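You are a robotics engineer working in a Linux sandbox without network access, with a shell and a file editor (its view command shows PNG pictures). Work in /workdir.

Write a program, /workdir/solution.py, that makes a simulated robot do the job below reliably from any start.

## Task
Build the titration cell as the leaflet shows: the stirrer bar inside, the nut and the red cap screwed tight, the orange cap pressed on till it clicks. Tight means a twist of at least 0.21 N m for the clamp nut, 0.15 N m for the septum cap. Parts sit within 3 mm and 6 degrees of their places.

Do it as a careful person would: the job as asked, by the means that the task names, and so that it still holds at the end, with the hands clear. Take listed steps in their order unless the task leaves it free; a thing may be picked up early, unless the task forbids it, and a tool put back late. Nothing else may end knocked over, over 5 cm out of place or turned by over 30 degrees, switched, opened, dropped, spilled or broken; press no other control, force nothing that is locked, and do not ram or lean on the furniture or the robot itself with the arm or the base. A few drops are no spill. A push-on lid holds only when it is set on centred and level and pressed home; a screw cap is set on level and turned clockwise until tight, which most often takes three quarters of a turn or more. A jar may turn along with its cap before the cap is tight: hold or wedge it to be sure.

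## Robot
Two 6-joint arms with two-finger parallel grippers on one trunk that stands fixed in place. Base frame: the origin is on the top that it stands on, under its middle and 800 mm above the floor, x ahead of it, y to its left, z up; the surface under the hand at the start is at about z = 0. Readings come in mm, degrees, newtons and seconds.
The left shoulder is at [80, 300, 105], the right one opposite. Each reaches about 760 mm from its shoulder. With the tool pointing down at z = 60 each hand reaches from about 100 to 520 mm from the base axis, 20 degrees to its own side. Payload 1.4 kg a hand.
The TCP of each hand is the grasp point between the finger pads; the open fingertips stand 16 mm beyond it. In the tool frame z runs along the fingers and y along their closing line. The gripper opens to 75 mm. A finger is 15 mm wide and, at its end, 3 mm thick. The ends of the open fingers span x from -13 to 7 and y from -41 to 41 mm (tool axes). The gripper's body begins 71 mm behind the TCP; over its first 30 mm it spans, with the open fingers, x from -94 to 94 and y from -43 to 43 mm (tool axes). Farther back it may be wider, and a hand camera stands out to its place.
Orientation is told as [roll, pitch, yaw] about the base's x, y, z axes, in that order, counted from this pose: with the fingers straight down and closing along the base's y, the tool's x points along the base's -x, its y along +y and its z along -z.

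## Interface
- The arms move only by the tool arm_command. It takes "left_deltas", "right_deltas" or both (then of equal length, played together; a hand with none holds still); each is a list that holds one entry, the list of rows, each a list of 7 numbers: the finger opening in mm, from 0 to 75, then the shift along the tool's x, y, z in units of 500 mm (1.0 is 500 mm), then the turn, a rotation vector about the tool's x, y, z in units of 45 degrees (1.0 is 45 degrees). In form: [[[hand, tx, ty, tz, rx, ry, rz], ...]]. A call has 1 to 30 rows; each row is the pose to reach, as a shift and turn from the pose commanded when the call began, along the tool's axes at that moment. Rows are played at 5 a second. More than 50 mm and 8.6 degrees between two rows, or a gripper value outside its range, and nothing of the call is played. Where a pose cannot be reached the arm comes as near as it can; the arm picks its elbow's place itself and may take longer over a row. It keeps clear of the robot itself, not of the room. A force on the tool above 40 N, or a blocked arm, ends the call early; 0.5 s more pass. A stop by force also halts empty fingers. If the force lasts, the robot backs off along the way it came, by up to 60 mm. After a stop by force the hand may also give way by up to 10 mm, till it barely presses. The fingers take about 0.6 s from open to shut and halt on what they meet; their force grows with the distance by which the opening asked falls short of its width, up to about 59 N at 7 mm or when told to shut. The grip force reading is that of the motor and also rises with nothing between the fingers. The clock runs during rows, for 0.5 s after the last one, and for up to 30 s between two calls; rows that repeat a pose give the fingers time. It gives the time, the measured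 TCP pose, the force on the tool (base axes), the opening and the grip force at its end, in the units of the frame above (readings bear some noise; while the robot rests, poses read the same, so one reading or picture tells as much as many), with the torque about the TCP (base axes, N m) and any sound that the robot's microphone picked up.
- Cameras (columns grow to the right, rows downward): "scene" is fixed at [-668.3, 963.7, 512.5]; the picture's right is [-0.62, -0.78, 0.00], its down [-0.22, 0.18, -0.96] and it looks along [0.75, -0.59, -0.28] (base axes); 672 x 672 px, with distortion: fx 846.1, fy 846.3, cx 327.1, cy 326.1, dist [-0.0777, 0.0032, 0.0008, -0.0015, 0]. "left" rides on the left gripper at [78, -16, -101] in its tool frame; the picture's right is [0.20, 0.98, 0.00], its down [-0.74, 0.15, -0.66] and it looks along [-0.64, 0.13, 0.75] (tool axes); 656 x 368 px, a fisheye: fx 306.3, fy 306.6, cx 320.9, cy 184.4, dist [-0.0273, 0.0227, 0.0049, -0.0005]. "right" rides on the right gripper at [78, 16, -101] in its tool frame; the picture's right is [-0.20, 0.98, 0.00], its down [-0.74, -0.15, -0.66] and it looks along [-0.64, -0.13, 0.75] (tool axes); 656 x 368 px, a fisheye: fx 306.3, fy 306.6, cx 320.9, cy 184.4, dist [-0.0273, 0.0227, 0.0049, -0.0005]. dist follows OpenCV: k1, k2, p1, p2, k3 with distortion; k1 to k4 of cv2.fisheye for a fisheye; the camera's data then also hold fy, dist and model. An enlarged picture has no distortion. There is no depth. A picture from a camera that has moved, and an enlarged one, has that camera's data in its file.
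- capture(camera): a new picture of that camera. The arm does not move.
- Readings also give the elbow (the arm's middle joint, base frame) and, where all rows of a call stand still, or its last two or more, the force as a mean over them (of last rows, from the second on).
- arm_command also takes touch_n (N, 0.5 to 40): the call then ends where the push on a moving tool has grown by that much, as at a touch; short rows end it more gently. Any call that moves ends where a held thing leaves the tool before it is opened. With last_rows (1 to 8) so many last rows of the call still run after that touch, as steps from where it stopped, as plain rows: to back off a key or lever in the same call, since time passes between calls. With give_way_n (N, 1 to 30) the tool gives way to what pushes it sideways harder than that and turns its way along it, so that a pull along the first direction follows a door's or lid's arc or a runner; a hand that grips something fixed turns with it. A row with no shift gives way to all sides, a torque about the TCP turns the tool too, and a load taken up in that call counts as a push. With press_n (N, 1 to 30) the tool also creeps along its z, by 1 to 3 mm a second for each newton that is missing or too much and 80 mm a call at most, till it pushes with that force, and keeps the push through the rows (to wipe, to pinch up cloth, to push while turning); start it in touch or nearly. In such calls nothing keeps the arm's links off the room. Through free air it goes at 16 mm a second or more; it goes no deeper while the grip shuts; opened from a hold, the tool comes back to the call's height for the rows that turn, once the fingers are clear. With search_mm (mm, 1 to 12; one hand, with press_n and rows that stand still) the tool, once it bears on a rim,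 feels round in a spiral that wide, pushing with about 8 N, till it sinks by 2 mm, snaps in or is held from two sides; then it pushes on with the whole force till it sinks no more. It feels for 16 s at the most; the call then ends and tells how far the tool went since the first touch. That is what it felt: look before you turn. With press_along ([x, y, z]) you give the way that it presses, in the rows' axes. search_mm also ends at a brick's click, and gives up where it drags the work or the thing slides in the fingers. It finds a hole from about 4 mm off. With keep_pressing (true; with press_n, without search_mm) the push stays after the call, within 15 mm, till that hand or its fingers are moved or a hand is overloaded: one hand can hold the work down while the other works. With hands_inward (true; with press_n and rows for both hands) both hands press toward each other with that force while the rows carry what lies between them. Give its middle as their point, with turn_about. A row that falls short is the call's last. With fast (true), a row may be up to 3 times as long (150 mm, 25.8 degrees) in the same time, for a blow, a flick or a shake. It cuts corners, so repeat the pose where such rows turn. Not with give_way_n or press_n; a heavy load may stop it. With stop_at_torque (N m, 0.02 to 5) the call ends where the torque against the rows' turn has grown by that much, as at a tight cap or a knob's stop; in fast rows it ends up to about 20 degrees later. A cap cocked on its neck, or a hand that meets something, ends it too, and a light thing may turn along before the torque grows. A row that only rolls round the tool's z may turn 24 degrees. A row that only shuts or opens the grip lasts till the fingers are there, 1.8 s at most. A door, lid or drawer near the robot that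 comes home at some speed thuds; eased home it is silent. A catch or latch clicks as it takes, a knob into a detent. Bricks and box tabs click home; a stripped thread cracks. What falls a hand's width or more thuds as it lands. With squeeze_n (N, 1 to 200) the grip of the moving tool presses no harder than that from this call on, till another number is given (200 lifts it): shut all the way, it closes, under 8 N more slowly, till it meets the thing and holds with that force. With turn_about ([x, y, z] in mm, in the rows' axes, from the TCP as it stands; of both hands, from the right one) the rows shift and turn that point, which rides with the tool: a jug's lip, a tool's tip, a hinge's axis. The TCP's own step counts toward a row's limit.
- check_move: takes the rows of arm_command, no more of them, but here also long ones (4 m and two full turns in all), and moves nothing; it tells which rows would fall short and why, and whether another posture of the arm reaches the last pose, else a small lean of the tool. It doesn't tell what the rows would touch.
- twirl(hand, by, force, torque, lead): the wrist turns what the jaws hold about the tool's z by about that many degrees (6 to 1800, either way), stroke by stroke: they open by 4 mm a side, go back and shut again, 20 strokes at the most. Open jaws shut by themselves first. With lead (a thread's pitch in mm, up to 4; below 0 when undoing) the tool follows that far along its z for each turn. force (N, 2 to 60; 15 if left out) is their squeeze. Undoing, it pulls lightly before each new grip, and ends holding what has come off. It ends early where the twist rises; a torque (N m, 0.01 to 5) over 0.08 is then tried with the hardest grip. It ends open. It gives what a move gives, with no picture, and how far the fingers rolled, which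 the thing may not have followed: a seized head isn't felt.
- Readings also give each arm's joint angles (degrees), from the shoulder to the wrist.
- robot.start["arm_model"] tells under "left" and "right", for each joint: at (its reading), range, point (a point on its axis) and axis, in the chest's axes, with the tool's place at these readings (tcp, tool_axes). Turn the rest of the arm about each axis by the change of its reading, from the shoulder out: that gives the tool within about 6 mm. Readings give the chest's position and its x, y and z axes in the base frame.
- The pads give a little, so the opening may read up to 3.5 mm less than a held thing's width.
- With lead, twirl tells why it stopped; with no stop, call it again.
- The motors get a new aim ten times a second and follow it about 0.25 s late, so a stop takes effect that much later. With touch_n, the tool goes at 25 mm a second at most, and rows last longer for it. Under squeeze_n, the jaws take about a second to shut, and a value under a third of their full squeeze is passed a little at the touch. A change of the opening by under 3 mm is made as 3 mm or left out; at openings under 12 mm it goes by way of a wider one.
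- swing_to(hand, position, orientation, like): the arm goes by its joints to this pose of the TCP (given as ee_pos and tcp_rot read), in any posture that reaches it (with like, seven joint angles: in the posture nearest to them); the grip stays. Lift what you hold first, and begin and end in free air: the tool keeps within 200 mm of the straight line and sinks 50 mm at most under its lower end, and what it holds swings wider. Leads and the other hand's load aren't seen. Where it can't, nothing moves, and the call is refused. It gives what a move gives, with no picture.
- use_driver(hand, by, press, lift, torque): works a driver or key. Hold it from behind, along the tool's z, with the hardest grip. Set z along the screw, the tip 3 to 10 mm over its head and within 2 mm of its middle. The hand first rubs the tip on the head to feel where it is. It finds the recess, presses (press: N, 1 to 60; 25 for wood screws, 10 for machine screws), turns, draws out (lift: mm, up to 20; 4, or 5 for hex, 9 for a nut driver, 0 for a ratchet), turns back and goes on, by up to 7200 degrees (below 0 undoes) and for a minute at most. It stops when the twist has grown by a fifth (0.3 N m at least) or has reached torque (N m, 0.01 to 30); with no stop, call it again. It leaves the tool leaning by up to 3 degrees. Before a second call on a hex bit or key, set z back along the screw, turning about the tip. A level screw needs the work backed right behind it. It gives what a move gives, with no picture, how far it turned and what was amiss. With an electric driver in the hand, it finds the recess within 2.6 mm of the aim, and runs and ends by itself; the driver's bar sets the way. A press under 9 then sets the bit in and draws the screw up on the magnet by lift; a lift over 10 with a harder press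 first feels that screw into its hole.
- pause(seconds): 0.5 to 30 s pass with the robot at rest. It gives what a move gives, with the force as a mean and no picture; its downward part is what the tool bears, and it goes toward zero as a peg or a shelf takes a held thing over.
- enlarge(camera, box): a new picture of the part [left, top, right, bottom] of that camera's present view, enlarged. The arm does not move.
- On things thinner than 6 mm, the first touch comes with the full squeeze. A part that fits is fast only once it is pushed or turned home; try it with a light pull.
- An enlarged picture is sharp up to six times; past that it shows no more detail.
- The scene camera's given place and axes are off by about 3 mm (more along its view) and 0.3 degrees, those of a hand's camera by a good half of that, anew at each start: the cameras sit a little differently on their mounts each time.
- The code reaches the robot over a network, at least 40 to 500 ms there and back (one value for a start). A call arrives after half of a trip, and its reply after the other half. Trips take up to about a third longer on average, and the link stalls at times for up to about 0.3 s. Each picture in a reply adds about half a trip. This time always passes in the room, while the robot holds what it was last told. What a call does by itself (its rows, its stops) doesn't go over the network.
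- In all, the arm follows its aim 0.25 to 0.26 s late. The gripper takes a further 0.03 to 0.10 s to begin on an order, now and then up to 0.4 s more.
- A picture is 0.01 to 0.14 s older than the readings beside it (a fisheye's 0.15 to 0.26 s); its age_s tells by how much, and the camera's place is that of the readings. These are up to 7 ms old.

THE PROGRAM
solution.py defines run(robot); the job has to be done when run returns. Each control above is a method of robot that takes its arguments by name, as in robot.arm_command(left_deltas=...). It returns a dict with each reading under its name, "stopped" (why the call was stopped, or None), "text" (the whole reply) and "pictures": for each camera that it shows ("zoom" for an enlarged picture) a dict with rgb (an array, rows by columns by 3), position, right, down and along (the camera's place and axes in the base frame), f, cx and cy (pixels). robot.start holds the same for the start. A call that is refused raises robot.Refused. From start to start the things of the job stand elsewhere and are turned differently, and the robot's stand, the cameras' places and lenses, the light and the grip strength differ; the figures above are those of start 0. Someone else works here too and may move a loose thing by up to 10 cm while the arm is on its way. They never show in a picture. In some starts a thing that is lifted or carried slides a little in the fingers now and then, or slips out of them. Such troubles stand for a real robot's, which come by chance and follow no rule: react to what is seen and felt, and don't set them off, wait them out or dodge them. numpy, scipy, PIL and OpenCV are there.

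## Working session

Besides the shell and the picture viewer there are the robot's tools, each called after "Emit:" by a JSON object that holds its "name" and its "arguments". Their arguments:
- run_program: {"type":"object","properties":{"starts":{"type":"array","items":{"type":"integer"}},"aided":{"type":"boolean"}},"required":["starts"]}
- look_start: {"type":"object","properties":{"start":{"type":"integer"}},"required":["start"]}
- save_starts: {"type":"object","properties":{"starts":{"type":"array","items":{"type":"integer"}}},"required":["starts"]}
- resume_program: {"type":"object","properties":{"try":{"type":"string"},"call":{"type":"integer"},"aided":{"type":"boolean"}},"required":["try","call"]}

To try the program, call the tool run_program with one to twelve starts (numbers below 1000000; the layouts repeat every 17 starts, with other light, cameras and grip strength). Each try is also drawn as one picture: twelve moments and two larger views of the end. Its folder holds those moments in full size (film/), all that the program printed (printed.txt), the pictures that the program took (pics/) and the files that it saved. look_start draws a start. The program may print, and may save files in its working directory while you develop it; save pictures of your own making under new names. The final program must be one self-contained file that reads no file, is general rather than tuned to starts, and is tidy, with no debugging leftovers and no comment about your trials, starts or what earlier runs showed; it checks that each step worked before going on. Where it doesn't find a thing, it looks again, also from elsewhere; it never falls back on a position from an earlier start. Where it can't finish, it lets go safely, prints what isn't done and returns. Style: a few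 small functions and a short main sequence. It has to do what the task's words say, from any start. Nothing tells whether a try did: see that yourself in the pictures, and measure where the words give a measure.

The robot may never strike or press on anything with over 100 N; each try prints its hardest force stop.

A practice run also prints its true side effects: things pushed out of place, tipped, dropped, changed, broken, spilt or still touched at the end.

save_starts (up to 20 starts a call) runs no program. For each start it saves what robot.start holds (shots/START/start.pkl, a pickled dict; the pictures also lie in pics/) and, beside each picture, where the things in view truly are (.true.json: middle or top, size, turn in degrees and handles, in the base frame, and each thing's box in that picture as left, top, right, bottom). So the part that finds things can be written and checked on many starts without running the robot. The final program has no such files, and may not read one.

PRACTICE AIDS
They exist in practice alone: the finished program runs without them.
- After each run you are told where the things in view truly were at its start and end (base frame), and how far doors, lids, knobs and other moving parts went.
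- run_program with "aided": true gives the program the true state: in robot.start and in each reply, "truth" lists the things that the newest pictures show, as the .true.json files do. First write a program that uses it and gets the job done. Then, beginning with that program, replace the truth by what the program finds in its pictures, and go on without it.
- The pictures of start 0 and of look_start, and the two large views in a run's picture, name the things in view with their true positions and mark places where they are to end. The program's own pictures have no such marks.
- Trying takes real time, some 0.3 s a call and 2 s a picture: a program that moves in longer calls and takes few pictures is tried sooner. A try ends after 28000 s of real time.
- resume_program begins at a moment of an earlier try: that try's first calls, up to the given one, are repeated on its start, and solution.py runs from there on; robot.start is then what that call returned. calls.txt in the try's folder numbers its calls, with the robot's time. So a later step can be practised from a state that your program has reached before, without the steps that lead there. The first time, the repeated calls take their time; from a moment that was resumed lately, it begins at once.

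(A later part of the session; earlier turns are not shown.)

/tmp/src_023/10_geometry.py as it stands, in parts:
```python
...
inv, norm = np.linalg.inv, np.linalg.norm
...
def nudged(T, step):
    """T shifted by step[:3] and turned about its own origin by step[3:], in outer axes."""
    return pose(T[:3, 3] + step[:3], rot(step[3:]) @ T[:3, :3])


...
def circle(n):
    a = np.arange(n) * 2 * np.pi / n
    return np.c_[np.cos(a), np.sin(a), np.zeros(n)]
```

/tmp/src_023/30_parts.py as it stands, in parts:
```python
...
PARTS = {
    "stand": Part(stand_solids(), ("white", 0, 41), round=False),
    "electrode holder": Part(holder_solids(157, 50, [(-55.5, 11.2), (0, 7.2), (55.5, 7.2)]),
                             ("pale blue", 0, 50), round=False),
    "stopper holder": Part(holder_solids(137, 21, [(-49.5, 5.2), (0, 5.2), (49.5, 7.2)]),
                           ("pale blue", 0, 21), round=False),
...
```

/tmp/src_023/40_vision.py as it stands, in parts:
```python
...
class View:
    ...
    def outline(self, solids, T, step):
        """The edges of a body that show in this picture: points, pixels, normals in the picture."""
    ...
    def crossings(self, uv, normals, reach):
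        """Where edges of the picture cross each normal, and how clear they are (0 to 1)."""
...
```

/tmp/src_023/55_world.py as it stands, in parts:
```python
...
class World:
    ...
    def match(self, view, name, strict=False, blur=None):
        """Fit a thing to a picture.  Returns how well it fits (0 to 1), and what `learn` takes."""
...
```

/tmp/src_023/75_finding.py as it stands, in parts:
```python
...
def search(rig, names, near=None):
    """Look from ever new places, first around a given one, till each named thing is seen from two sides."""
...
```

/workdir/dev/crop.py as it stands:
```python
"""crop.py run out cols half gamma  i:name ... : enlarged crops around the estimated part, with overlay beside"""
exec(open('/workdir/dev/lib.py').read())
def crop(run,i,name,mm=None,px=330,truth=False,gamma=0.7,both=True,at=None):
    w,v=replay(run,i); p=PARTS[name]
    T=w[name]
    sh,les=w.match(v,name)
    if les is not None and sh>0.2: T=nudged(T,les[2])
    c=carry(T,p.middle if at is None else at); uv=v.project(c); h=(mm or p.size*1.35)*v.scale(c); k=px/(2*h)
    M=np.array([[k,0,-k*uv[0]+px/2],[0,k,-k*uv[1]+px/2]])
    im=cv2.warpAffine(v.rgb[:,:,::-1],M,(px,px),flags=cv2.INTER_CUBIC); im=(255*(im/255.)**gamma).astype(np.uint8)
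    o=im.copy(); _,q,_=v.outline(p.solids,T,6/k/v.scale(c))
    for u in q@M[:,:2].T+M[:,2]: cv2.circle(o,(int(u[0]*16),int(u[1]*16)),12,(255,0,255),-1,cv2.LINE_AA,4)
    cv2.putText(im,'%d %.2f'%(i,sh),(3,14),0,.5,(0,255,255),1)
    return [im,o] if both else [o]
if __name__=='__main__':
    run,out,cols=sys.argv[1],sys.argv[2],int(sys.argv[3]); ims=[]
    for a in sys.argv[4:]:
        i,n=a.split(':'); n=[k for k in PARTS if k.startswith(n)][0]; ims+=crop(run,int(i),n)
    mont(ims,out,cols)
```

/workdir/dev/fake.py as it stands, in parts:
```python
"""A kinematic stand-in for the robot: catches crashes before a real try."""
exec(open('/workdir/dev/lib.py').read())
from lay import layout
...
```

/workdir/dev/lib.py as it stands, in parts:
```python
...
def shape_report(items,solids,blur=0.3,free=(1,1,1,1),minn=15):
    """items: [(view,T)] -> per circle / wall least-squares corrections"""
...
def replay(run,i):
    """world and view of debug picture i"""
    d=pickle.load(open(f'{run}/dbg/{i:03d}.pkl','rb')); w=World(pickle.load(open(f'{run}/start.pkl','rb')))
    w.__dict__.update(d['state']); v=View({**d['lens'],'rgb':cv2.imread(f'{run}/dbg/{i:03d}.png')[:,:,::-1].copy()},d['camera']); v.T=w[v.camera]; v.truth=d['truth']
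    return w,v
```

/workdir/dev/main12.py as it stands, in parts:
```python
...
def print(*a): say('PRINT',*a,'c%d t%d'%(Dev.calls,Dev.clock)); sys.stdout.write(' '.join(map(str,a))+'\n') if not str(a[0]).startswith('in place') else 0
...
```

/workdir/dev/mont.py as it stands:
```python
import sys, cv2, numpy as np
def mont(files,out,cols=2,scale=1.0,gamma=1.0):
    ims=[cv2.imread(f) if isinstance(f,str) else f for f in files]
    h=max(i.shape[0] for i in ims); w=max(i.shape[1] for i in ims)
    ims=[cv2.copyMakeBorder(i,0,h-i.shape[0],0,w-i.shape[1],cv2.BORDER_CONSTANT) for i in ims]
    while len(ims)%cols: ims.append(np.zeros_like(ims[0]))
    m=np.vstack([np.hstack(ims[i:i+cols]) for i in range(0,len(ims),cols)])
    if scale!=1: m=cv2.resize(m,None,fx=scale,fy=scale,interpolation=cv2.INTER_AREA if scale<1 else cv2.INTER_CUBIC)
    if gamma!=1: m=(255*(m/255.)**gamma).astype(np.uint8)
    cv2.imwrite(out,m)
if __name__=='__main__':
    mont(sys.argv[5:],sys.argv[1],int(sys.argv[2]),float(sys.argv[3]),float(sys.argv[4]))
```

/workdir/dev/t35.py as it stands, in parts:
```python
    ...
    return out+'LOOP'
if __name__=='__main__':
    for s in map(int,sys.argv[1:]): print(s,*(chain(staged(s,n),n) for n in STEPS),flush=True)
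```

Emit:
{"name": "run_program", "arguments": {"starts": [139,153,154,158,160,161], "aided": true}}

```text
start 139: the program ran to its end; ended at 2046 s after 1243 calls; force stops 0; side effects: none; picture: runs/023_start139/film.png
truly, at the start (base frame, mm): titration stand middle [413.0, -133.0, 67.0], turned 46.0 degrees; cell lid middle [164.0, -134.0, 24.0], turned 110.0 degrees; stirrer bar middle [174.0, -418.0, 15.0], turned -109.0 degrees; septum middle [170.0, -309.0, 8.0], turned 16.0 degrees; yellow stopper middle [262.0, -258.0, 16.0], turned 120.0 degrees; blue indicator electrode middle [355.0, -371.0, 65.0], turned -105.0 degrees; green generator electrode middle [362.0, 50.0, 49.0], turned 25.0 degrees; drying tube middle [340.0, -425.0, 69.0], turned -105.0 degrees; clamp nut middle [-1.0, 147.0, 9.0], turned -30.0 degrees; septum cap middle [296.0, 45.0, 11.0], turned -119.0 degrees; drying tube cap middle [265.0, 229.0, 8.0], turned 47.0 degrees; leaflet middle [516.0, 239.0, 133.0], turned -88.0 degrees; electrode holder middle [355.0, -371.0, 25.0], turned -105.0 degrees; stopper holder middle [210.0, -340.0, 11.0], turned -90.0 degrees
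truly, at the end (base frame, mm): titration stand middle [413.0, -133.0, 67.0], turned 46.0 degrees; cell lid middle [408.0, -128.0, 129.0], turned 46.0 degrees; stirrer bar middle [416.0, -150.0, 50.0], turned 115.0 degrees; septum middle [442.0, -161.0, 154.0], turned -56.0 degrees; yellow stopper middle [421.0, -110.0, 140.0], turned -151.0 degrees; blue indicator electrode middle [390.0, -141.0, 121.0], turned -68.0 degrees; green generator electrode middle [420.0, -139.0, 121.0], turned -17.0 degrees; drying tube middle [420.0, -139.0, 189.0], turned -56.0 degrees; clamp nut middle [373.0, -94.0, 135.0], turned -18.0 degrees; septum cap middle [442.0, -161.0, 155.0], turned -130.0 degrees; drying tube cap middle [420.0, -139.0, 219.0], turned 6.0 degrees; electrode holder middle [355.0, -371.0, 25.0], turned -105.0 degrees; stopper holder middle [210.0, -340.0, 11.0], turned -90.0 degrees; leaflet middle [516.0, 239.0, 133.0], turned -88.0 degrees

start 153: the program ran to its end; ended at 2591 s after 1229 calls; force stops 0; side effects: none; picture: runs/023_start153/film.png
truly, at the start (base frame, mm): titration stand middle [320.0, 26.0, 67.0], turned 175.0 degrees; cell lid middle [239.0, 266.0, 24.0], turned 118.0 degrees; stirrer bar middle [191.0, 136.0, 15.0], turned -168.0 degrees; septum middle [388.0, -332.0, 8.0], turned -74.0 degrees; yellow stopper middle [517.0, -110.0, 16.0], turned -107.0 degrees; blue indicator electrode middle [352.0, -202.0, 65.0], turned -87.0 degrees; green generator electrode middle [468.0, 102.0, 49.0], turned -169.0 degrees; drying tube middle [355.0, -258.0, 69.0], turned -87.0 degrees; clamp nut middle [182.0, 448.0, 9.0], turned 175.0 degrees; septum cap middle [315.0, 411.0, 11.0], turned 129.0 degrees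; drying tube cap middle [196.0, -39.0, 8.0], turned -54.0 degrees; electrode holder middle [352.0, -202.0, 25.0], turned -87.0 degrees; leaflet middle [565.0, 360.0, 133.0], turned -86.0 degrees; stopper holder middle [260.0, -190.0, 11.0], turned -90.0 degrees
truly, at the end (base frame, mm): titration stand middle [320.0, 26.0, 67.0], turned 174.0 degrees; cell lid middle [320.0, 20.0, 129.0], turned 174.0 degrees; stirrer bar middle [315.0, 43.0, 50.0], turned -137.0 degrees; septum middle [325.0, 67.0, 154.0], turned -39.0 degrees; yellow stopper middle [297.0, 18.0, 140.0], turned -82.0 degrees; blue indicator electrode middle [341.0, 13.0, 121.0], turned -61.0 degrees; green generator electrode middle [322.0, 36.0, 121.0], turned -152.0 degrees; drying tube middle [322.0, 36.0, 189.0], turned -43.0 degrees; clamp nut middle [315.0, -30.0, 135.0], turned 8.0 degrees; septum cap middle [325.0, 67.0, 155.0], turned 56.0 degrees; drying tube cap middle [322.0, 36.0, 219.0], turned -38.0 degrees; leaflet middle [565.0, 360.0, 133.0], turned -86.0 degrees; electrode holder middle [352.0, -202.0, 25.0], turned -87.0 degrees; stopper holder middle [260.0, -190.0, 11.0], turned -90.0 degrees
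the clamp nut is not where it was
the green electrode slipped out of the fingers

start 154: the program ran to its end; ended at 2305 s after 1224 calls; force stops 0; side effects: none; picture: runs/023_start154/film.png
truly, at the start (base frame, mm): titration stand middle [173.0, -11.0, 67.0], turned 117.0 degrees; cell lid middle [331.0, 177.0, 24.0], turned -115.0 degrees; stirrer bar middle [301.0, -155.0, 15.0], turned -35.0 degrees; septum middle [438.0, -400.0, 8.0], turned -64.0 degrees; yellow stopper middle [545.0, -362.0, 16.0], turned -105.0 degrees; blue indicator electrode middle [391.0, -239.0, 65.0], turned -75.0 degrees; green generator electrode middle [519.0, -276.0, 49.0], turned 161.0 degrees; drying tube middle [406.0, -293.0, 69.0], turned -75.0 degrees; clamp nut middle [449.0, 243.0, 9.0], turned -92.0 degrees; septum cap middle [280.0, 390.0, 11.0], turned 50.0 degrees; drying tube cap middle [291.0, 294.0, 8.0], turned -4.0 degrees; electrode holder middle [391.0, -239.0, 25.0], turned -75.0 degrees; stopper holder middle [260.0, -290.0, 11.0], turned -90.0 degrees; leaflet middle [583.0, 218.0, 133.0], turned -90.0 degrees
truly, at the end (base frame, mm): titration stand middle [173.0, -11.0, 67.0], turned 117.0 degrees; cell lid middle [167.0, -14.0, 129.0], turned 117.0 degrees; stirrer bar middle [179.0, -13.0, 50.0], turned -20.0 degrees; septum middle [208.0, 8.0, 154.0], turned -14.0 degrees; yellow stopper middle [153.0, 4.0, 140.0], turned 4.0 degrees; blue indicator electrode middle [174.0, -35.0, 121.0], turned -14.0 degrees; green generator electrode middle [181.0, -7.0, 121.0], turned -149.0 degrees; drying tube middle [181.0, -7.0, 189.0], turned -9.0 degrees; clamp nut middle [123.0, -36.0, 135.0], turned -164.0 degrees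; septum cap middle [209.0, 8.0, 155.0], turned -32.0 degrees; drying tube cap middle [181.0, -7.0, 219.0], turned -105.0 degrees; stopper holder middle [260.0, -290.0, 11.0], turned -90.0 degrees; electrode holder middle [391.0, -239.0, 25.0], turned -75.0 degrees

start 158: the program ran to its end; ended at 2603 s after 1275 calls; force stops 0; side effects: none; picture: runs/023_start158/film.png
truly, at the start (base frame, mm): titration stand middle [316.0, -57.0, 67.0], turned -81.0 degrees; cell lid middle [263.0, 214.0, 24.0], turned 179.0 degrees; stirrer bar middle [110.0, -176.0, 15.0], turned 9.0 degrees; septum middle [160.0, -476.0, 8.0], turned -97.0 degrees; yellow stopper middle [129.0, -137.0, 16.0], turned 117.0 degrees; blue indicator electrode middle [395.0, -325.0, 65.0], turned -63.0 degrees; green generator electrode middle [214.0, -213.0, 49.0], turned -78.0 degrees; drying tube middle [425.0, -371.0, 69.0], turned -57.0 degrees; clamp nut middle [63.0, -120.0, 9.0], turned 79.0 degrees; septum cap middle [260.0, 59.0, 11.0], turned 35.0 degrees; drying tube cap middle [152.0, 205.0, 8.0], turned -19.0 degrees; electrode holder middle [395.0, -324.0, 25.0], turned -57.0 degrees; stopper holder middle [210.0, -340.0, 11.0], turned -90.0 degrees; leaflet middle [532.0, 97.0, 133.0], turned -90.0 degrees
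truly, at the end (base frame, mm): titration stand middle [316.0, -57.0, 67.0], turned -81.0 degrees; cell lid middle [322.0, -57.0, 129.0], turned -81.0 degrees; stirrer bar middle [301.0, -63.0, 50.0], turned -52.0 degrees; septum middle [276.0, -64.0, 154.0], turned 23.0 degrees; yellow stopper middle [330.0, -78.0, 140.0], turned 139.0 degrees; blue indicator electrode middle [323.0, -35.0, 121.0], turned -22.0 degrees; green generator electrode middle [307.0, -59.0, 121.0], turned -47.0 degrees; drying tube middle [307.0, -59.0, 189.0], turned -5.0 degrees; clamp nut middle [371.0, -48.0, 135.0], turned 66.0 degrees; septum cap middle [276.0, -64.0, 155.0], turned -48.0 degrees; drying tube cap middle [307.0, -59.0, 219.0], turned -58.0 degrees; stopper holder middle [210.0, -340.0, 11.0], turned -90.0 degrees; electrode holder middle [395.0, -324.0, 25.0], turned -57.0 degrees

start 160: the program ran to its end; ended at 2209 s after 1252 calls; force stops 0; side effects: none; picture: runs/023_start160/film.png
truly, at the start (base frame, mm): titration stand middle [346.0, 80.0, 67.0], turned -86.0 degrees; cell lid middle [356.0, 272.0, 24.0], turned -92.0 degrees; stirrer bar middle [228.0, 56.0, 15.0], turned 67.0 degrees; septum middle [309.0, -330.0, 8.0], turned -23.0 degrees; yellow stopper middle [134.0, -157.0, 16.0], turned 24.0 degrees; blue indicator electrode middle [489.0, -64.0, 65.0], turned -89.0 degrees; green generator electrode middle [232.0, -37.0, 49.0], turned -76.0 degrees; drying tube middle [490.0, -120.0, 69.0], turned -89.0 degrees; clamp nut middle [242.0, 242.0, 9.0], turned -34.0 degrees; septum cap middle [419.0, 368.0, 11.0], turned 90.0 degrees; drying tube cap middle [323.0, 434.0, 8.0], turned 144.0 degrees; leaflet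 middle [572.0, 343.0, 133.0], turned -90.0 degrees; stopper holder middle [260.0, -190.0, 11.0], turned -90.0 degrees; electrode holder middle [489.0, -64.0, 25.0], turned -89.0 degrees
truly, at the end (base frame, mm): titration stand middle [346.0, 79.0, 67.0], turned -85.0 degrees; cell lid middle [352.0, 79.0, 129.0], turned -85.0 degrees; stirrer bar middle [343.0, 87.0, 50.0], turned 50.0 degrees; yellow stopper middle [358.0, 58.0, 140.0], turned 56.0 degrees; blue indicator electrode middle [355.0, 101.0, 121.0], turned -66.0 degrees; green generator electrode middle [337.0, 78.0, 121.0], turned -123.0 degrees; drying tube middle [337.0, 78.0, 189.0], turned -55.0 degrees; clamp nut middle [402.0, 84.0, 135.0], turned -99.0 degrees; septum cap middle [305.0, 75.0, 155.0], turned -11.0 degrees; drying tube cap middle [337.0, 78.0, 219.0], turned 88.0 degrees; stopper holder middle [260.0, -190.0, 11.0], turned -90.0 degrees; leaflet middle [572.0, 343.0, 133.0], turned -90.0 degrees
the red cap is not where it was

start 161: the program ran to its end; ended at 2685 s after 1266 calls; force stops 0; side effects: none; picture: runs/023_start161/film.png
truly, at the start (base frame, mm): titration stand middle [366.0, -28.0, 67.0], turned 168.0 degrees; cell lid middle [197.0, 175.0, 24.0], turned 87.0 degrees; stirrer bar middle [434.0, -293.0, 15.0], turned -32.0 degrees; septum middle [182.0, -355.0, 8.0], turned -148.0 degrees; blue indicator electrode middle [345.0, -240.0, 65.0], turned -96.0 degrees; green generator electrode middle [141.0, -197.0, 49.0], turned 101.0 degrees; drying tube middle [339.0, -295.0, 69.0], turned -96.0 degrees; clamp nut middle [392.0, 331.0, 9.0], turned -4.0 degrees; septum cap middle [321.0, 367.0, 11.0], turned 38.0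 degrees; drying tube cap middle [217.0, -40.0, 8.0], turned -100.0 degrees; electrode holder middle [345.0, -240.0, 25.0], turned -96.0 degrees; leaflet middle [570.0, 264.0, 133.0], turned -92.0 degrees; stopper holder middle [260.0, -290.0, 11.0], turned -90.0 degrees
truly, at the end (base frame, mm): titration stand middle [366.0, -28.0, 67.0], turned 168.0 degrees; cell lid middle [365.0, -34.0, 129.0], turned 168.0 degrees; stirrer bar middle [362.0, -26.0, 50.0], turned -40.0 degrees; septum middle [375.0, 12.0, 154.0], turned -133.0 degrees; yellow stopper middle [343.0, -33.0, 140.0], turned -117.0 degrees; blue indicator electrode middle [386.0, -43.0, 121.0], turned -68.0 degrees; green generator electrode middle [369.0, -18.0, 121.0], turned 98.0 degrees; drying tube middle [369.0, -18.0, 189.0], turned -60.0 degrees; clamp nut middle [355.0, -83.0, 135.0], turned -118.0 degrees; septum cap middle [375.0, 12.0, 155.0], turned -27.0 degrees; drying tube cap middle [369.0, -18.0, 219.0], turned -106.0 degrees; stopper holder middle [260.0, -290.0, 11.0], turned -90.0 degrees; electrode holder middle [345.0, -240.0, 25.0], turned -96.0 degrees; leaflet middle [570.0, 264.0, 133.0], turned -92.0 degrees
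the red cap is not where it was
the red cap slipped out of the fingers
```

```bash
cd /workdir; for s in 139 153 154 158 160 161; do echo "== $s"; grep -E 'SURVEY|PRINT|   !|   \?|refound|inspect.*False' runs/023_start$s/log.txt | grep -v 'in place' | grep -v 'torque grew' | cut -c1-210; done
```

```text
== 139
SURVEY 209 calls 97 pics 344s common [ 4.  6. -0.] sta:2 ele:3 sto:4 BAD:leaflet[-15.  10.   0.]/4 sti:5 lid:5 BAD:clamp nut[-15.  -6.  -0.]/0 sep:4 red:8 yel:3 blu:4 gre:9 dry:5 BAD:orange cap[-14.   0.   0.]/
   ? 624 left hand would fall short: row 17, 18, 19, 20, 21, 22 (row 17: the arm would meet the other arm; short by 27.0 mm and 3.0 degrees; no clear posture reaches the last pose from here; it does with the t
   ? 625 left hand would fall short: row 16, 17, 18, 19, 20, 21 (row 16: the arm would meet the other arm; short by 27.0 mm and 3.0 degrees; no clear posture reaches the last pose from here; it does with the t
   ? 626 left hand would fall short: row 17, 18, 19, 20, 21, 22 (row 17: the arm would meet the other arm; short by 19.0 mm and 0.0 degrees; no clear posture reaches the last pose from here; it does with the t
   ? 627 left hand would fall short: row 12, 13, 14, 15, 16, 17 (row 12: the arm would meet the other arm; short by 27.0 mm and 3.0 degrees; no clear posture reaches the last pose from here; it does with the t
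   ? 628 left hand would fall short: row 16, 17, 18, 19, 20, 21 (row 16: the arm would meet the other arm; short by 27.0 mm and 3.0 degrees; no clear posture reaches the last pose from here; it does with the t
   ? 629 left hand would fall short: row 9, 10, 11, 12, 13, 14 (row 9: the arm would meet the other arm; short by 17.0 mm and 1.0 degrees; no clear posture reaches the last pose from here; it does with the too
   ? 630 left hand would fall short: row 16, 17, 18, 19, 20, 21 (row 16: the arm would meet the other arm; short by 28.0 mm and 3.0 degrees; no clear posture reaches the last pose from here; it does with the t
   ? 631 left hand would fall short: row 18, 19, 20, 21, 22, 23 (row 18: the arm would meet the other arm; short by 33.0 mm and 2.0 degrees; no clear posture reaches the last pose from here; it does with the t
   ? 632 left hand would fall short: row 17, 18, 19, 20, 21, 22 (row 17: the arm would meet the other arm; short by 34.0 mm and 2.0 degrees; no clear posture reaches the last pose from here; it does with the t
   ? 633 left hand would fall short: row 17, 18, 19, 20, 21, 22 (row 17: the arm would meet the other arm; short by 27.0 mm and 3.0 degrees; no clear posture reaches the last pose from here; it does with the t
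   ? 634 left hand would fall short: row 16, 17, 18, 19, 20, 21 (row 16: the arm would meet the other arm; short by 27.0 mm and 3.0 degrees; no clear posture reaches the last pose from here; it does with the t
   ? 635 left hand would fall short: row 17, 18, 19, 20, 21, 22 (row 17: the arm would meet the other arm; short by 19.0 mm and 0.0 degrees; no clear posture reaches the last pose from here; it does with the t
   ? 636 left hand would fall short: row 12, 13, 14, 15, 16, 17 (row 12: the arm would meet the other arm; short by 27.0 mm and 3.0 degrees; no clear posture reaches the last pose from here; it does with the t
   ? 637 left hand would fall short: row 16, 17, 18, 19, 20, 21 (row 16: the arm would meet the other arm; short by 27.0 mm and 3.0 degrees; no clear posture reaches the last pose from here; it does with the t
   ? 638 left hand would fall short: row 9, 10, 11, 12, 13, 14 (row 9: the arm would meet the other arm; short by 17.0 mm and 1.0 degrees; no clear posture reaches the last pose from here; it does with the too
   ? 639 left hand would fall short: row 16, 17, 18, 19, 20, 21 (row 16: the arm would meet the other arm; short by 28.0 mm and 3.0 degrees; no clear posture reaches the last pose from here; it does with the t
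   ? 640 left hand would fall short: row 18, 19, 20, 21, 22, 23 (row 18: the arm would meet the other arm; short by 33.0 mm and 2.0 degrees; no clear posture reaches the last pose from here; it does with the t
   ? 641 left hand would fall short: row 17, 18, 19, 20, 21, 22 (row 17: the arm would meet the other arm; short by 34.0 mm and 2.0 degrees; no clear posture reaches the last pose from here; it does with the t
   ? 644 left hand would fall short: row 16, 17, 18, 19, 20, 21, 22 (row 16: the arm would meet the other arm; short by 8.0 mm and 0.0 degrees; no clear posture reaches the last pose from here; it does with th
   ? 645 left hand would fall short: row 9, 10, 11, 12, 13, 14 (row 9: the arm would meet the other arm; short by 23.0 mm and 2.0 degrees; no clear posture reaches the last pose from here; it does with the too
   ? 650 right hand would fall short: row 18, 19, 20 (row 18: the arm would meet the robot's body; short by 3.0 mm and 0.0 degrees; no clear posture reaches the last pose from here; it does with the tool turne
   ? 651 right hand would fall short: row 25, 26 (row 25: the arm would meet the robot's body; short by 5.0 mm and 0.0 degrees; no clear posture reaches the last pose from here; it does with the tool turned by
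   ? 652 right hand would fall short: row 23, 24 (row 23: the arm would meet the robot's body; short by 5.0 mm and 0.0 degrees; no clear posture reaches the last pose from here; it does with the tool turned by
   ? 653 right hand would fall short: row 18, 19, 20 (row 18: the arm would meet the robot's body; short by 3.0 mm and 0.0 degrees; no clear posture reaches the last pose from here; it does with the tool turne
   ? 654 right hand would fall short: row 25, 26 (row 25: the arm would meet the robot's body; short by 5.0 mm and 0.0 degrees; no clear posture reaches the last pose from here; it does with the tool turned by
   ? 655 right hand would fall short: row 23, 24 (row 23: the arm would meet the robot's body; short by 5.0 mm and 0.0 degrees; no clear posture reaches the last pose from here; it does with the tool turned by
   ? 658 right hand would fall short: row 18, 19, 20 (row 18: the arm would meet the robot's body; short by 3.0 mm and 0.0 degrees; no clear posture reaches the last pose from here; it does with the tool turne
   ? 659 right hand would fall short: row 25, 26 (row 25: the arm would meet the robot's body; short by 5.0 mm and 0.0 degrees; no clear posture reaches the last pose from here; it does with the tool turned by
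   ? 660 right hand would fall short: row 23, 24 (row 23: the arm would meet the robot's body; short by 5.0 mm and 0.0 degrees; no clear posture reaches the last pose from here; it does with the tool turned by
   ! 1234 ['heard: snap']
== 153
SURVEY 215 calls 92 pics 452s common [-0.  1. -0.] sta:0 ele:1 sto:1 lea:6 sti:0 lid:3 cla:8 sep:1 red:5 yel:3 blu:3 gre:2 dry:1 ora:1
PRINT the clamp nut is not where it was c371 t754
refound clamp nut [231.6 419.   -0. ] [ 0. -0.  1.] {'name': 'clamp nut', 'centre': [238.0, 416.0, 9.0], 'size': [28.0, 28.0, 17.0], 'yaw': 174.0, 'tilt': 0, 'foot_top_z': [0.0, 17.0]} c397
   ! 979 ['stopped in row 9 (left hand): the held thing left the tool; the commanded pose is now the measured one']
PRINT the green electrode slipped out of the fingers c979 t2088
refound green electrode [464.4 104.2  -0.1] [0. 0. 1.] {'name': 'green generator electrode', 'centre': [466.0, 102.0, 49.0], 'size': [26.0, 26.0, 98.0], 'yaw': -166.0, 'tilt': 0, 'foot_top_z': [0.0, 98.0]} c100
   ! 1219 ['heard: snap']
== 154
SURVEY 215 calls 100 pics 389s common [ 5. 11. -0.] sta:8 ele:2 sto:6 BAD:leaflet[-16.  11.   0.]/2 sti:3 BAD:lid[-10.   0.  -0.]/2 BAD:clamp nut[-12.   5.   0.]/0 sep:6 BAD:red cap[-17.  -2.   0.]/0 yel:6 blu:
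   ! 1214 ['heard: snap']
== 158
inspect green electrode False c196
inspect green electrode False c271
   ? 272 right hand would fall short: row 9, 10, 11, 12 (row 9: joint 4 at its end (1 is at the shoulder); short by 17.0 mm and 224.0 degrees; another posture of the arm reaches the last pose)
   ? 273 right hand would fall short: row 13, 14, 15, 16 (row 13: joint 4 at its end (1 is at the shoulder); short by 16.0 mm and 230.0 degrees; another posture of the arm reaches the last pose)
   ? 274 right hand would fall short: row 13 (row 13: joint 4 at its end (1 is at the shoulder); short by 22.0 mm and 244.0 degrees; another posture of the arm reaches the last pose)
   ? 275 right hand would fall short: row 17, 18, 19 (row 17: joint 6 at its end (1 is at the shoulder); short by 10.0 mm and 139.0 degrees; another posture of the arm reaches the last pose)
   ? 276 right hand would fall short: row 11, 12, 13 (row 11: joint 4 at its end (1 is at the shoulder); short by 26.0 mm and 192.0 degrees; another posture of the arm reaches the last pose)
SURVEY 289 calls 122 pics 628s common [14. 10. -0.] sta:6 BAD:electrode holder[ 8.  6. -0.]/2 sto:8 BAD:leaflet[-6. 13.  0.]/1 sti:6 BAD:lid[-17.   1.  -0.]/2 cla:8 BAD:septum[14. -3.  0.]/0 BAD:red cap[-9.  1.
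   ! 1266 ['heard: snap']
== 160
SURVEY 243 calls 111 pics 418s common [-2. -8.  0.] sta:3 ele:6 sto:6 BAD:leaflet[  9. -10.  -0.]/1 sti:3 lid:8 cla:8 BAD:septum[-11.  -1.   0.]/0 BAD:red cap[11. -2.  0.]/0 yel:7 blu:5 gre:2 dry:6 BAD:orange c
PRINT the red cap is not where it was c714 t1289
refound red cap [374.6 405.1  -0. ] [-0. -0.  1.] {'name': 'septum cap', 'centre': [364.0, 413.0, 11.0], 'size': [25.0, 25.0, 21.0], 'yaw': 90.0, 'tilt': 0, 'foot_top_z': [0.0, 21.0]} c739
   ! 1243 ['heard: snap']
== 161
SURVEY 224 calls 111 pics 450s common [-3. -8. -0.] sta:5 BAD:electrode holder[-2. -0. -0.]/179 sto:4 BAD:leaflet[ 8. -6.  0.]/0 sti:5 BAD:lid[8. 4. 0.]/2 BAD:clamp nut[10. -2. -0.]/0 sep:6 BAD:red cap[13. -0. 
PRINT the red cap is not where it was c687 t1458
refound red cap [260.3 407.1   0. ] [-0. -0.  1.] {'name': 'septum cap', 'centre': [250.0, 412.0, 11.0], 'size': [25.0, 25.0, 21.0], 'yaw': 37.0, 'tilt': 0, 'foot_top_z': [0.0, 21.0]} c710
   ! 735 ['stopped in row 6 (left hand): the held thing left the tool; the commanded pose is now the measured one']
PRINT the red cap slipped out of the fingers c735 t1565
refound red cap [334.6 392.9  12.6] [ 1.  -0.3  0. ] {'name': 'septum cap', 'centre': [335.0, 396.0, 13.0], 'size': [25.0, 25.0, 21.0], 'yaw': 74.0, 'tilt': 90, 'foot_top_z': [-5.0, 30.0]} c760
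   ! 1256 ['heard: snap']
```

```bash
cd /workdir && for s in 139 153 154 158 160 161; do echo "== $s"; python3 - <<EOF
import re
L=open('runs/023_start$s/log.txt').read().split('\n')
for i,l in enumerate(L):
    if l.startswith('  tighten'):
        j=i-1; tw=[]
        while L[j].startswith(('  turn','   F')):
            m=re.search(r'did (\S+) tw (\S+)',L[j]); 
            if m: tw.append('%s:%s'%(m[1],m[2]))
            j-=1
        print(l.split(' c')[0].strip(),len(tw),' '.join(tw[::-1][:1]+['..']+tw[::-1][-6:]),re.search(r'off seat (\[.*?\])',l)[1])
EOF
done; grep -h heard runs/023_*/log.txt | cut -c9- | sed 's/^[0-9 ]*//' | sort | uniq -c
```

```text
== 139
tighten True 37 -0.2:0.12 .. -0.8:0.29 -0.6:0.29 -0.7:0.34 -0.4:0.32 -0.4:0.35 -0.7:0.42 [ 0.8 -0.4 -0.1]
tighten True 17 -0.3:0.12 .. -0.4:0.23 -0.9:0.29 -0.6:0.28 -0.6:0.29 -0.5:0.29 -0.7:0.34 [ 0.1 -0.2  0.4]
== 153
tighten True 29 -0.4:0.19 .. -0.6:0.34 -0.8:0.36 -0.6:0.31 -0.4:0.32 -0.9:0.31 -0.5:0.47 [ 0.9 -0.6  0.1]
tighten True 1 -0.1:0.32 .. -0.1:0.32 [0.3 0.2 0.2]
== 154
tighten True 19 -1.0:0.04 .. -0.7:0.25 -0.5:0.30 -0.7:0.32 -0.6:0.31 -0.6:0.33 -0.5:0.40 [0.3 0.3 0. ]
tighten True 8 -0.2:0.19 .. -0.7:0.21 -1.0:0.17 -0.4:0.21 -0.6:0.22 -0.4:0.22 -0.5:0.32 [0.4 0.1 0.4]
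== 158
tighten False 10 -1.6:0.06 .. -1.8:0.04 -2.2:0.08 -1.9:0.08 -1.9:0.07 -2.2:0.09 -1.7:0.07 [ 0.3  1.2 -0.1]
tighten True 16 -0.4:0.22 .. -0.7:0.31 -0.6:0.32 -0.7:0.38 -0.3:0.36 -0.9:0.39 -0.5:0.44 [ 0.3  1.1 -0.3]
tighten True 15 -0.3:0.15 .. -0.4:0.29 -1.5:0.15 -0.6:0.22 -0.6:0.24 -0.7:0.26 -0.6:0.32 [-0.2 -0.   0.6]
== 160
tighten False 10 -1.1:0.02 .. -1.8:0.03 -2.0:0.02 -2.3:0.03 -1.9:0.02 -2.0:0.07 -1.7:0.01 [0.5 0.7 0. ]
tighten True 18 -0.5:0.12 .. -0.7:0.32 -0.8:0.29 -0.4:0.28 -0.5:0.32 -0.8:0.36 -0.4:0.43 [ 0.4  0.6 -0.2]
tighten True 9 -0.8:0.17 .. -0.4:0.23 -0.6:0.23 -0.5:0.29 -0.6:0.30 -0.8:0.27 -0.6:0.31 [-0.1  0.1  0.5]
== 161
tighten True 20 -0.5:0.18 .. -0.5:0.27 -1.0:0.32 -0.4:0.36 -0.8:0.36 -0.2:0.33 -0.6:0.40 [0.4 0.1 0.2]
tighten True 22 -1.3:0.15 .. -0.9:0.20 -0.5:0.23 -0.9:0.21 -0.2:0.22 -0.9:0.30 -0.6:0.32 [ 0.5 -0.1  0.9]
      6 ['heard: snap']
```

```bash
cd /workdir && grep -nE 'green' runs/023_start158/log.txt | head -14 | cut -c1-150; grep -E '^SURVEY' runs/023_start158/log.txt | cut -c200-400; for s in 139 153 154 158 160 161; do grep -E '^plan|^hands' runs/023_start$s/log.txt | sed -E "s/plan (.)[a-z]* lean ([0-9]+) stop (None|.).* air ([0-9.]+)/\1\2\3a\4/; s/None//; s/a12//; s/hands \[.*,.*/+/; s/hands .*/-/" | tr '\n' ' '; echo; done; grep -h '   F' runs/023_*/log.txt | python3 -c "
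import sys,re,numpy as np
F=[np.linalg.norm(eval(re.search(r'\[.*?\]',l)[0])) for l in sys.stdin]; print(len(F),np.percentile(F,[50,90,99,100]))"
```

```text
45:  i88 green electrode FOUND [ 232. -207.   85.] 0.61 0.95 1.00 up 1 true off 19
56:  p97 r green electrode 0.40 [ 1.   0.1 -0.9 -0.5 -0.2  0. ] chi 2 est-true [16.9  8.1  0. ] 0
57:  p97 r green electrode 0.36 [ 0.5  0.  -1.1 -0.6  0.4 -0. ] chi 0 est-true [16.9  8.1  0. ] 0
58:  p98 r green electrode 0.37 [-1.7  1.6 -0.1  0.3  0.3  0.1] chi 2 est-true [16.9  8.1  0. ] 0
59:  p98 r green electrode 0.35 [-1.6  1.7 -0.1  0.3  0.3  0.1] chi 0 est-true [16.9  8.1  0. ] 0
60:inspect green electrode False c196
78:  i117 green electrode FOUND [ 242. -176.   85.] 0.73 0.95 1.00 up 1 true off 20
79:  p118 r green electrode 0.38 [ 0.9 -2.   0.3 -0.6 -0.3 -0.1] chi 3 est-true [17.5  9.5  0. ] 0
80:  p118 r green electrode 0.38 [ 0.4 -2.2  0.2 -0.7  0.3 -0.1] chi 0 est-true [17.5  9.5  0. ] 0
81:  p119 r green electrode 0.32 [-1.5 -0.8  1.2  0.3  0.   0. ] chi 2 est-true [17.5  9.5  0. ] 0
82:  p119 r green electrode 0.32 [ 4.9  4.3  7.6  0.4 -0.6 -0. ] chi 6 est-true [17.5  9.5  0. ] 0
83:inspect green electrode False c271
93:  i121 green electrode FOUND [ 216. -186.   85.] 0.70 0.95 1.00 up 1 true off 19
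94:  p122 r green electrode 0.37 [ 1.1  0.1  0.5 -0.3 -0.1  0. ] chi 2 est-true [17.3  8.2  0. ] 0
cap[-9.  1.  0.]/0 yel:6 BAD:blue electrode[ 8.  7. -0.]/1 gre:4 BAD:drying tube[10.  8. -0.]/0 BAD:orange cap[-16.  -3.  -0.]/0
r8 + r28 + l34 + l52a6 r28a6 r22a6 + r34 + r28 + r34 + r52 + r34 + r34 + 
l8 + r52 + l34 l34 + r28 + l22 + r22 + r34 + l40 l40 + r34 + l34 + 
r8 + l34 + l16 + r22 + l16 + r34 + r34 + r34 + r28 + l34 + 
r8 + l34 + r22 + r22 + l22 + l28 + r34 + r34 + r34 + r34 + 
l8 + l22 + l22 + r28 + l22 l22 + l22 + r46 + r46 + r40 + l34 + 
r8 + r34 + l46 + r28 + l28 l28 l80 + l46 + r34 + l46 + r34 + r34 + 
44 [10.16143257 17.7129026  26.2671654  27.82660597]
```

```bash
cd /workdir && sed -n 94,97p runs/023_start158/log.txt | cut -c1-120; cat > dev/t43.py <<'EOF'
exec(open('/workdir/dev/crop.py').read().split("if __name__")[0])
ims=[]
for i in (97,98,119,122): ims+=crop('runs/023_start158',i,'green electrode',mm=55)
mont(ims,'/tmp/a.png',4)
EOF
python3 dev/t43.py; python3 - <<'EOF'
import re,glob,collections,numpy as np
D=collections.defaultdict(list)
for f in glob.glob('/workdir/runs/02[03]_*/log.txt'):
    L=open(f).read().split('\n')
    for i,l in enumerate(L):
        m=re.match(r'inspect (.*) (True|False)',l)
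        if m:
            j=i-1; d={}
            while L[j].startswith(('  p','   ?')):
                k=re.match(r'  p(\d+) . %s (\d\.\d+)'%m[1],L[j]); j-=1
                if k: d[k[1]]=max(d.get(k[1],0),float(k[2]))
                elif L[j+1].startswith('  p'): break
            D[m[1]]+=d.values()
for n,v in D.items(): print(n,np.sort(v)[:8],np.median(v))
EOF
```

```text
  p122 r green electrode 0.37 [ 1.1  0.1  0.5 -0.3 -0.1  0. ] chi 2 est-true [17.3  8.2  0. ] 0
  p122 r green electrode 0.46 [ 0.6 -0.1  0.4 -0.5  0.3 -0. ] chi 0 est-true [17.3  8.2  0. ] 0
inspect green electrode True c289
SURVEY 289 calls 122 pics 628s common [14. 10. -0.] sta:6 BAD:electrode holder[ 8.  6. -0.]/2 sto:8 BAD:leaflet[-6. 13. 
lid [0.63 0.73 0.73 0.74 0.75 0.77 0.77 0.77] 0.77
stand [0.54 0.55 0.56 0.56 0.56 0.56 0.57 0.57] 0.58
electrode holder [0.63 0.63 0.64 0.65 0.65 0.66 0.66 0.67] 0.69
stopper holder [0.57 0.57 0.58 0.59 0.61 0.62 0.63 0.63] 0.665
red cap [0.72 0.72 0.73 0.73 0.75 0.75 0.76 0.78] 0.76
orange cap [0.79 0.81 0.82 0.82 0.82 0.84 0.87 0.88] 0.83
green electrode [0.32 0.37 0.38 0.4  0.42 0.44 0.45 0.46] 0.485
yellow stopper [0.59 0.62 0.79 0.79 0.81 0.82 0.82 0.83] 0.82
clamp nut [0.62 0.63 0.63 0.64 0.65 0.68 0.68 0.69] 0.68
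stirrer bar [0.77 0.77 0.79 0.82 0.82 0.84 0.86 0.88] 0.84
septum [0.23 0.25 0.25 0.27 0.27 0.65 0.71 0.72] 0.73
blue electrode [0.62 0.63 0.64 0.65 0.66 0.68 0.69 0.7 ] 0.67
drying tube [0.5  0.55 0.55 0.55 0.56 0.57 0.57 0.58] 0.565
```

View /tmp/a.png

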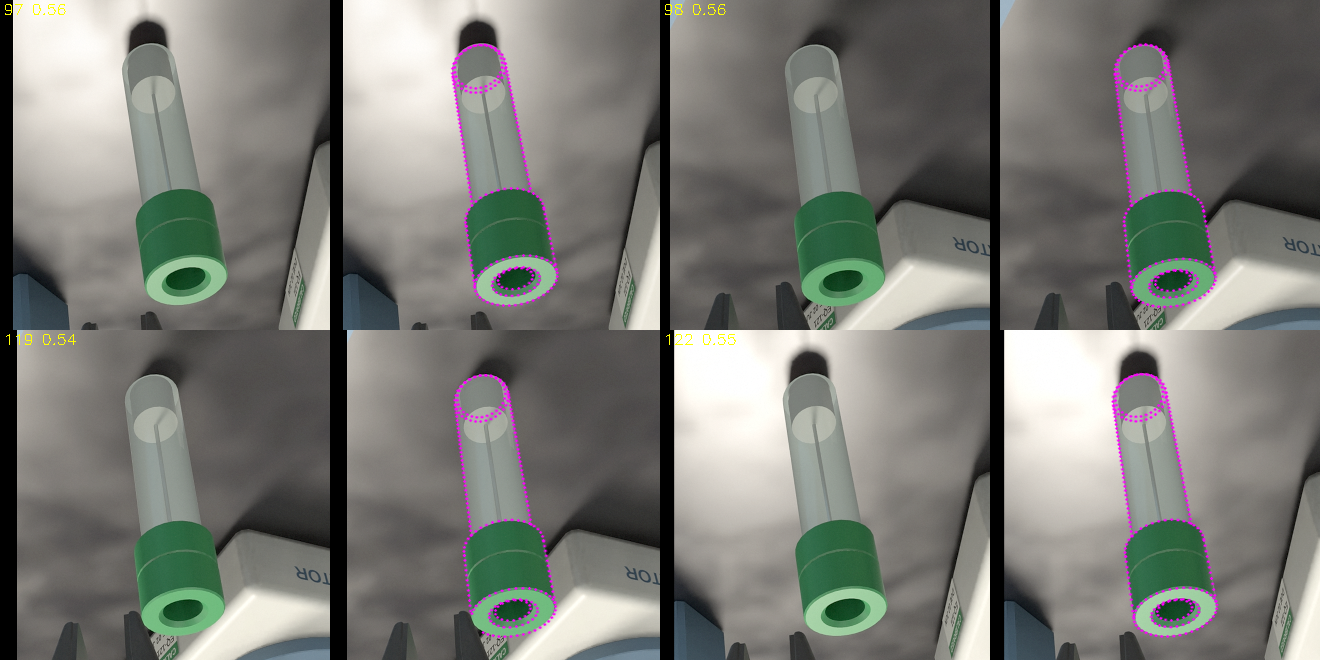

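```bash
cd /workdir && cat > dev/t44.py <<'EOF'
exec(open('/workdir/dev/lib.py').read())
import re,collections
def inspected(name,runs='runs/02[03]_*'):
    out=[]
    for r in sorted(glob.glob(runs)):
        if not os.path.exists(r+'/log.txt'): continue
        L=open(r+'/log.txt').read().split('\n')
        for i,l in enumerate(L):
            if l.startswith('inspect '+name):
                k=re.match(r'  p(\d+) . %s (\d\.\d+)'%name,L[i-1])
                if k and float(k[2])>.3: out.append((r,int(k[1])))
    return out
if __name__=='__main__':
  for name in sys.argv[1:]:
    items=[]; sh=[]
    for r,i in inspected(name):
        w,v=replay(r,i); s,les=w.match(v,name,True); items.append((v,nudged(w[name],les[2]))); sh.append(s)
    print(name,np.sort(sh))
    shape_report(items,PARTS[name].solids,0.5,(1,1,0,0))
    if name=='stand':
        ims=[]
        for v,T in items[:6]:
            pts,uv,nr=v.outline(PARTS[name].solids,T,2); off,cl=v.crossings(uv,nr,3); f=(cl*np.exp(-.5*(off/.9)**2)).max(1); im=v.rgb[:,:,::-1].copy()
            for u,g in zip(uv,f): cv2.circle(im,(int(u[0]),int(u[1])),2,(0,255,0) if g>.4 else (0,0,255),-1)
            ims.append(cv2.resize(im,(440,440)))
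        mont(ims,'/tmp/a.png',3)
EOF
python3 dev/t44.py 'green electrode' 'drying tube' 'blue electrode' stand
```

```text
green electrode [0.32 0.37 0.37 0.47 0.49 0.49 0.51 0.6  0.6  0.61 0.62 0.62 0.63]
0 c   9.0   0.0 n 1002 found 0.57 dr,dz,dx,dy [0.08 0.09 0.   0.  ]
0 c  10.0   1.2 n 1114 found 0.74 dr,dz,dx,dy [0.05 0.05 0.   0.  ]
0 w  10.0  33.0 n 1274 found 0.96 dr,dz,dx,dy [0.08 0.   0.   0.  ]
0 w  10.0  34.0 n  886 found 0.97 dr,dz,dx,dy [ 0.09 -0.    0.    0.  ]
0 w  10.0  35.0 n  162 found 0.97 dr,dz,dx,dy [0.02 0.   0.   0.  ]
1 c   5.5  96.8 n  568 found 0.71 dr,dz,dx,dy [ 0.41 -0.08  0.    0.  ]
1 c   7.5  98.0 n  838 found 0.91 dr,dz,dx,dy [0.21 0.04 0.   0.  ]
1 c  13.0  72.0 n  771 found 0.95 dr,dz,dx,dy [-0.03  0.07  0.    0.  ]
1 c  13.0  98.0 n 1418 found 0.88 dr,dz,dx,dy [-0.15 -0.12  0.    0.  ]
1 w  13.0  83.0 n   31 found 1.00 dr,dz,dx,dy [-0.01  0.    0.    0.  ]
1 w  13.0  84.0 n   34 found 0.99 dr,dz,dx,dy [0.01 0.   0.   0.  ]
1 w  13.0  85.0 n  852 found 0.97 dr,dz,dx,dy [ 0.01 -0.    0.    0.  ]
drying tube [0.49 0.5  0.55 0.55 0.55 0.55 0.57 0.58 0.61 0.62]
0 c   9.5  13.0 n  107 found 0.82 dr,dz,dx,dy [-0.14  0.06  0.    0.  ]
0 c   9.5  63.0 n  850 found 0.96 dr,dz,dx,dy [-0.02 -0.02  0.    0.  ]
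0 w   9.5  38.0 n 1274 found 0.92 dr,dz,dx,dy [ 0.02 -0.    0.    0.  ]
0 w   9.5  40.0 n  130 found 0.87 dr,dz,dx,dy [-0.04  0.    0.    0.  ]
1 c   7.7  15.7 n  338 found 0.88 dr,dz,dx,dy [0.1  0.21 0.   0.  ]
1 c   7.7  50.4 n  680 found 0.79 dr,dz,dx,dy [-0.15  0.02  0.    0.  ]
1 w   7.6  33.0 n  833 found 0.88 dr,dz,dx,dy [ 0.12 -0.    0.    0.  ]
1 w   7.6  34.0 n   94 found 0.79 dr,dz,dx,dy [ 0.02 -0.    0.    0.  ]
1 w   7.7  33.0 n   49 found 0.92 dr,dz,dx,dy [ 0.03 -0.    0.    0.  ]
blue electrode [0.62 0.63 0.64 0.65 0.66 0.68 0.69 0.7  0.7  0.71]
0 w   6.0  57.0 n   78 found 0.98 dr,dz,dx,dy [0.01 0.   0.   0.  ]
0 w   6.0  58.0 n  478 found 0.92 dr,dz,dx,dy [-0.07 -0.    0.    0.  ]
0 w   6.0  59.0 n  120 found 0.92 dr,dz,dx,dy [-0.07  0.    0.    0.  ]
0 w   6.0  60.0 n   76 found 0.96 dr,dz,dx,dy [-0.03  0.    0.    0.  ]
0 w   6.0  61.0 n   34 found 0.93 dr,dz,dx,dy [-0.05  0.    0.    0.  ]
1 c   4.5 109.0 n  230 found 0.83 dr,dz,dx,dy [ 0.05 -0.16  0.    0.  ]
1 c   4.5 118.0 n  400 found 0.86 dr,dz,dx,dy [-0.05  0.14  0.    0.  ]
1 c   6.5 109.0 n  438 found 0.62 dr,dz,dx,dy [0.09 0.05 0.   0.  ]
1 c   8.5  76.5 n  413 found 0.99 dr,dz,dx,dy [0.01 0.06 0.   0.  ]
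1 c   8.5 107.0 n  574 found 0.98 dr,dz,dx,dy [ 0.   -0.09  0.    0.  ]
1 w   4.5 114.0 n  240 found 0.95 dr,dz,dx,dy [0.01 0.   0.   0.  ]
1 w   7.5 108.0 n   40 found 0.99 dr,dz,dx,dy [-0.04 -0.04  0.    0.  ]
1 w   8.5  92.0 n  860 found 0.98 dr,dz,dx,dy [0.02 0.   0.   0.  ]
stand [0.55 0.56 0.56 0.56 0.56 0.57 0.57 0.57 0.58 0.58 0.58 0.58 0.6  0.6  0.61 0.62 0.63 0.68 0.69 0.69 0.7  0.73 0.75 0.76]
0 c  38.8 112.0 n 2162 found 0.85 dr,dz,dx,dy [-0.12 -0.09  0.    0.  ]
0 c  42.2 112.0 n 2257 found 0.93 dr,dz,dx,dy [ 0.02 -0.04  0.    0.  ]
0 w  42.2  74.0 n   15 found 0.88 dr,dz,dx,dy [0.09 0.   0.   0.  ]
0 w  42.2  75.0 n   55 found 0.32 dr,dz,dx,dy [-0.47 -0.    0.    0.  ]
0 w  42.2  76.0 n   19 found 0.31 dr,dz,dx,dy [-0.45 -0.    0.    0.  ]
0 w  42.2  79.0 n  172 found 0.74 dr,dz,dx,dy [-0. -0.  0.  0.]
0 w  42.2  80.0 n  210 found 0.90 dr,dz,dx,dy [0.06 0.   0.   0.  ]
0 w  42.2  81.0 n   82 found 0.96 dr,dz,dx,dy [0.02 0.   0.   0.  ]
0 w  42.2  84.0 n   34 found 0.89 dr,dz,dx,dy [-0.15  0.    0.    0.  ]
0 w  42.2  85.0 n   31 found 0.50 dr,dz,dx,dy [0.06 0.   0.   0.  ]
0 w  42.2  87.0 n   35 found 0.84 dr,dz,dx,dy [0.05 0.   0.   0.  ]
0 w  42.2  88.0 n  645 found 0.84 dr,dz,dx,dy [0.01 0.   0.   0.  ]
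0 w  42.2  89.0 n   43 found 0.97 dr,dz,dx,dy [0.01 0.   0.   0.  ]
0 w  42.3  79.0 n   22 found 0.62 dr,dz,dx,dy [ 0.05 -0.    0.    0.  ]
0 w  42.3  88.0 n   40 found 0.94 dr,dz,dx,dy [0.11 0.   0.   0.  ]
1 c   3.0 134.0 n  136 found 0.87 dr,dz,dx,dy [-0.02 -0.02  0.    0.  ]
1 c   4.0 112.0 n  132 found 0.84 dr,dz,dx,dy [-0.05  0.05  0.    0.  ]
1 c   4.0 133.0 n  152 found 0.63 dr,dz,dx,dy [-0.03 -0.1   0.    0.  ]
1 c   8.0  41.0 n  572 found 0.57 dr,dz,dx,dy [ 0.03 -0.11  0.    0.  ]
1 c   8.0 112.0 n  374 found 0.76 dr,dz,dx,dy [-0.16 -0.2   0.    0.  ]
1 w   4.0 120.0 n   27 found 0.77 dr,dz,dx,dy [-0.25 -0.    0.    0.  ]
1 w   4.0 122.0 n  285 found 0.78 dr,dz,dx,dy [-0.01 -0.    0.    0.  ]
1 w   4.0 128.0 n   18 found 0.71 dr,dz,dx,dy [0.01 0.   0.   0.  ]
1 w   8.0  47.0 n   20 found 0.79 dr,dz,dx,dy [ 0.02 -0.    0.    0.  ]
1 w   8.0  61.0 n   36 found 0.93 dr,dz,dx,dy [ 0.01 -0.    0.    0.  ]
1 w   8.0  64.0 n   38 found 0.93 dr,dz,dx,dy [-0.02 -0.    0.    0.  ]
1 w   8.0  65.0 n   40 found 0.89 dr,dz,dx,dy [-0.05  0.    0.    0.  ]
1 w   8.0  68.0 n  194 found 0.86 dr,dz,dx,dy [0.02 0.   0.   0.  ]
1 w   8.0  69.0 n   52 found 0.87 dr,dz,dx,dy [-0.21  0.    0.    0.  ]
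1 w   8.0  70.0 n   52 found 0.92 dr,dz,dx,dy [-0.17 -0.    0.    0.  ]
1 w   8.0  72.0 n  426 found 0.89 dr,dz,dx,dy [0.01 0.   0.   0.  ]
1 w   8.0  73.0 n  501 found 0.78 dr,dz,dx,dy [0.12 0.   0.   0.  ]
1 w   8.0  76.0 n 1107 found 0.86 dr,dz,dx,dy [-0.01  0.    0.    0.  ]
1 w   8.0  77.0 n  120 found 0.85 dr,dz,dx,dy [0.08 0.   0.   0.  ]
2 c  46.0  41.0 n 2733 found 0.68 dr,dz,dx,dy [0.01 0.21 0.   0.  ]
2 c  46.0  49.0 n 5710 found 0.76 dr,dz,dx,dy [0.08 0.1  0.   0.  ]
2 w  46.0  45.0 n  292 found 0.77 dr,dz,dx,dy [ 0. -0.  0.  0.]
```

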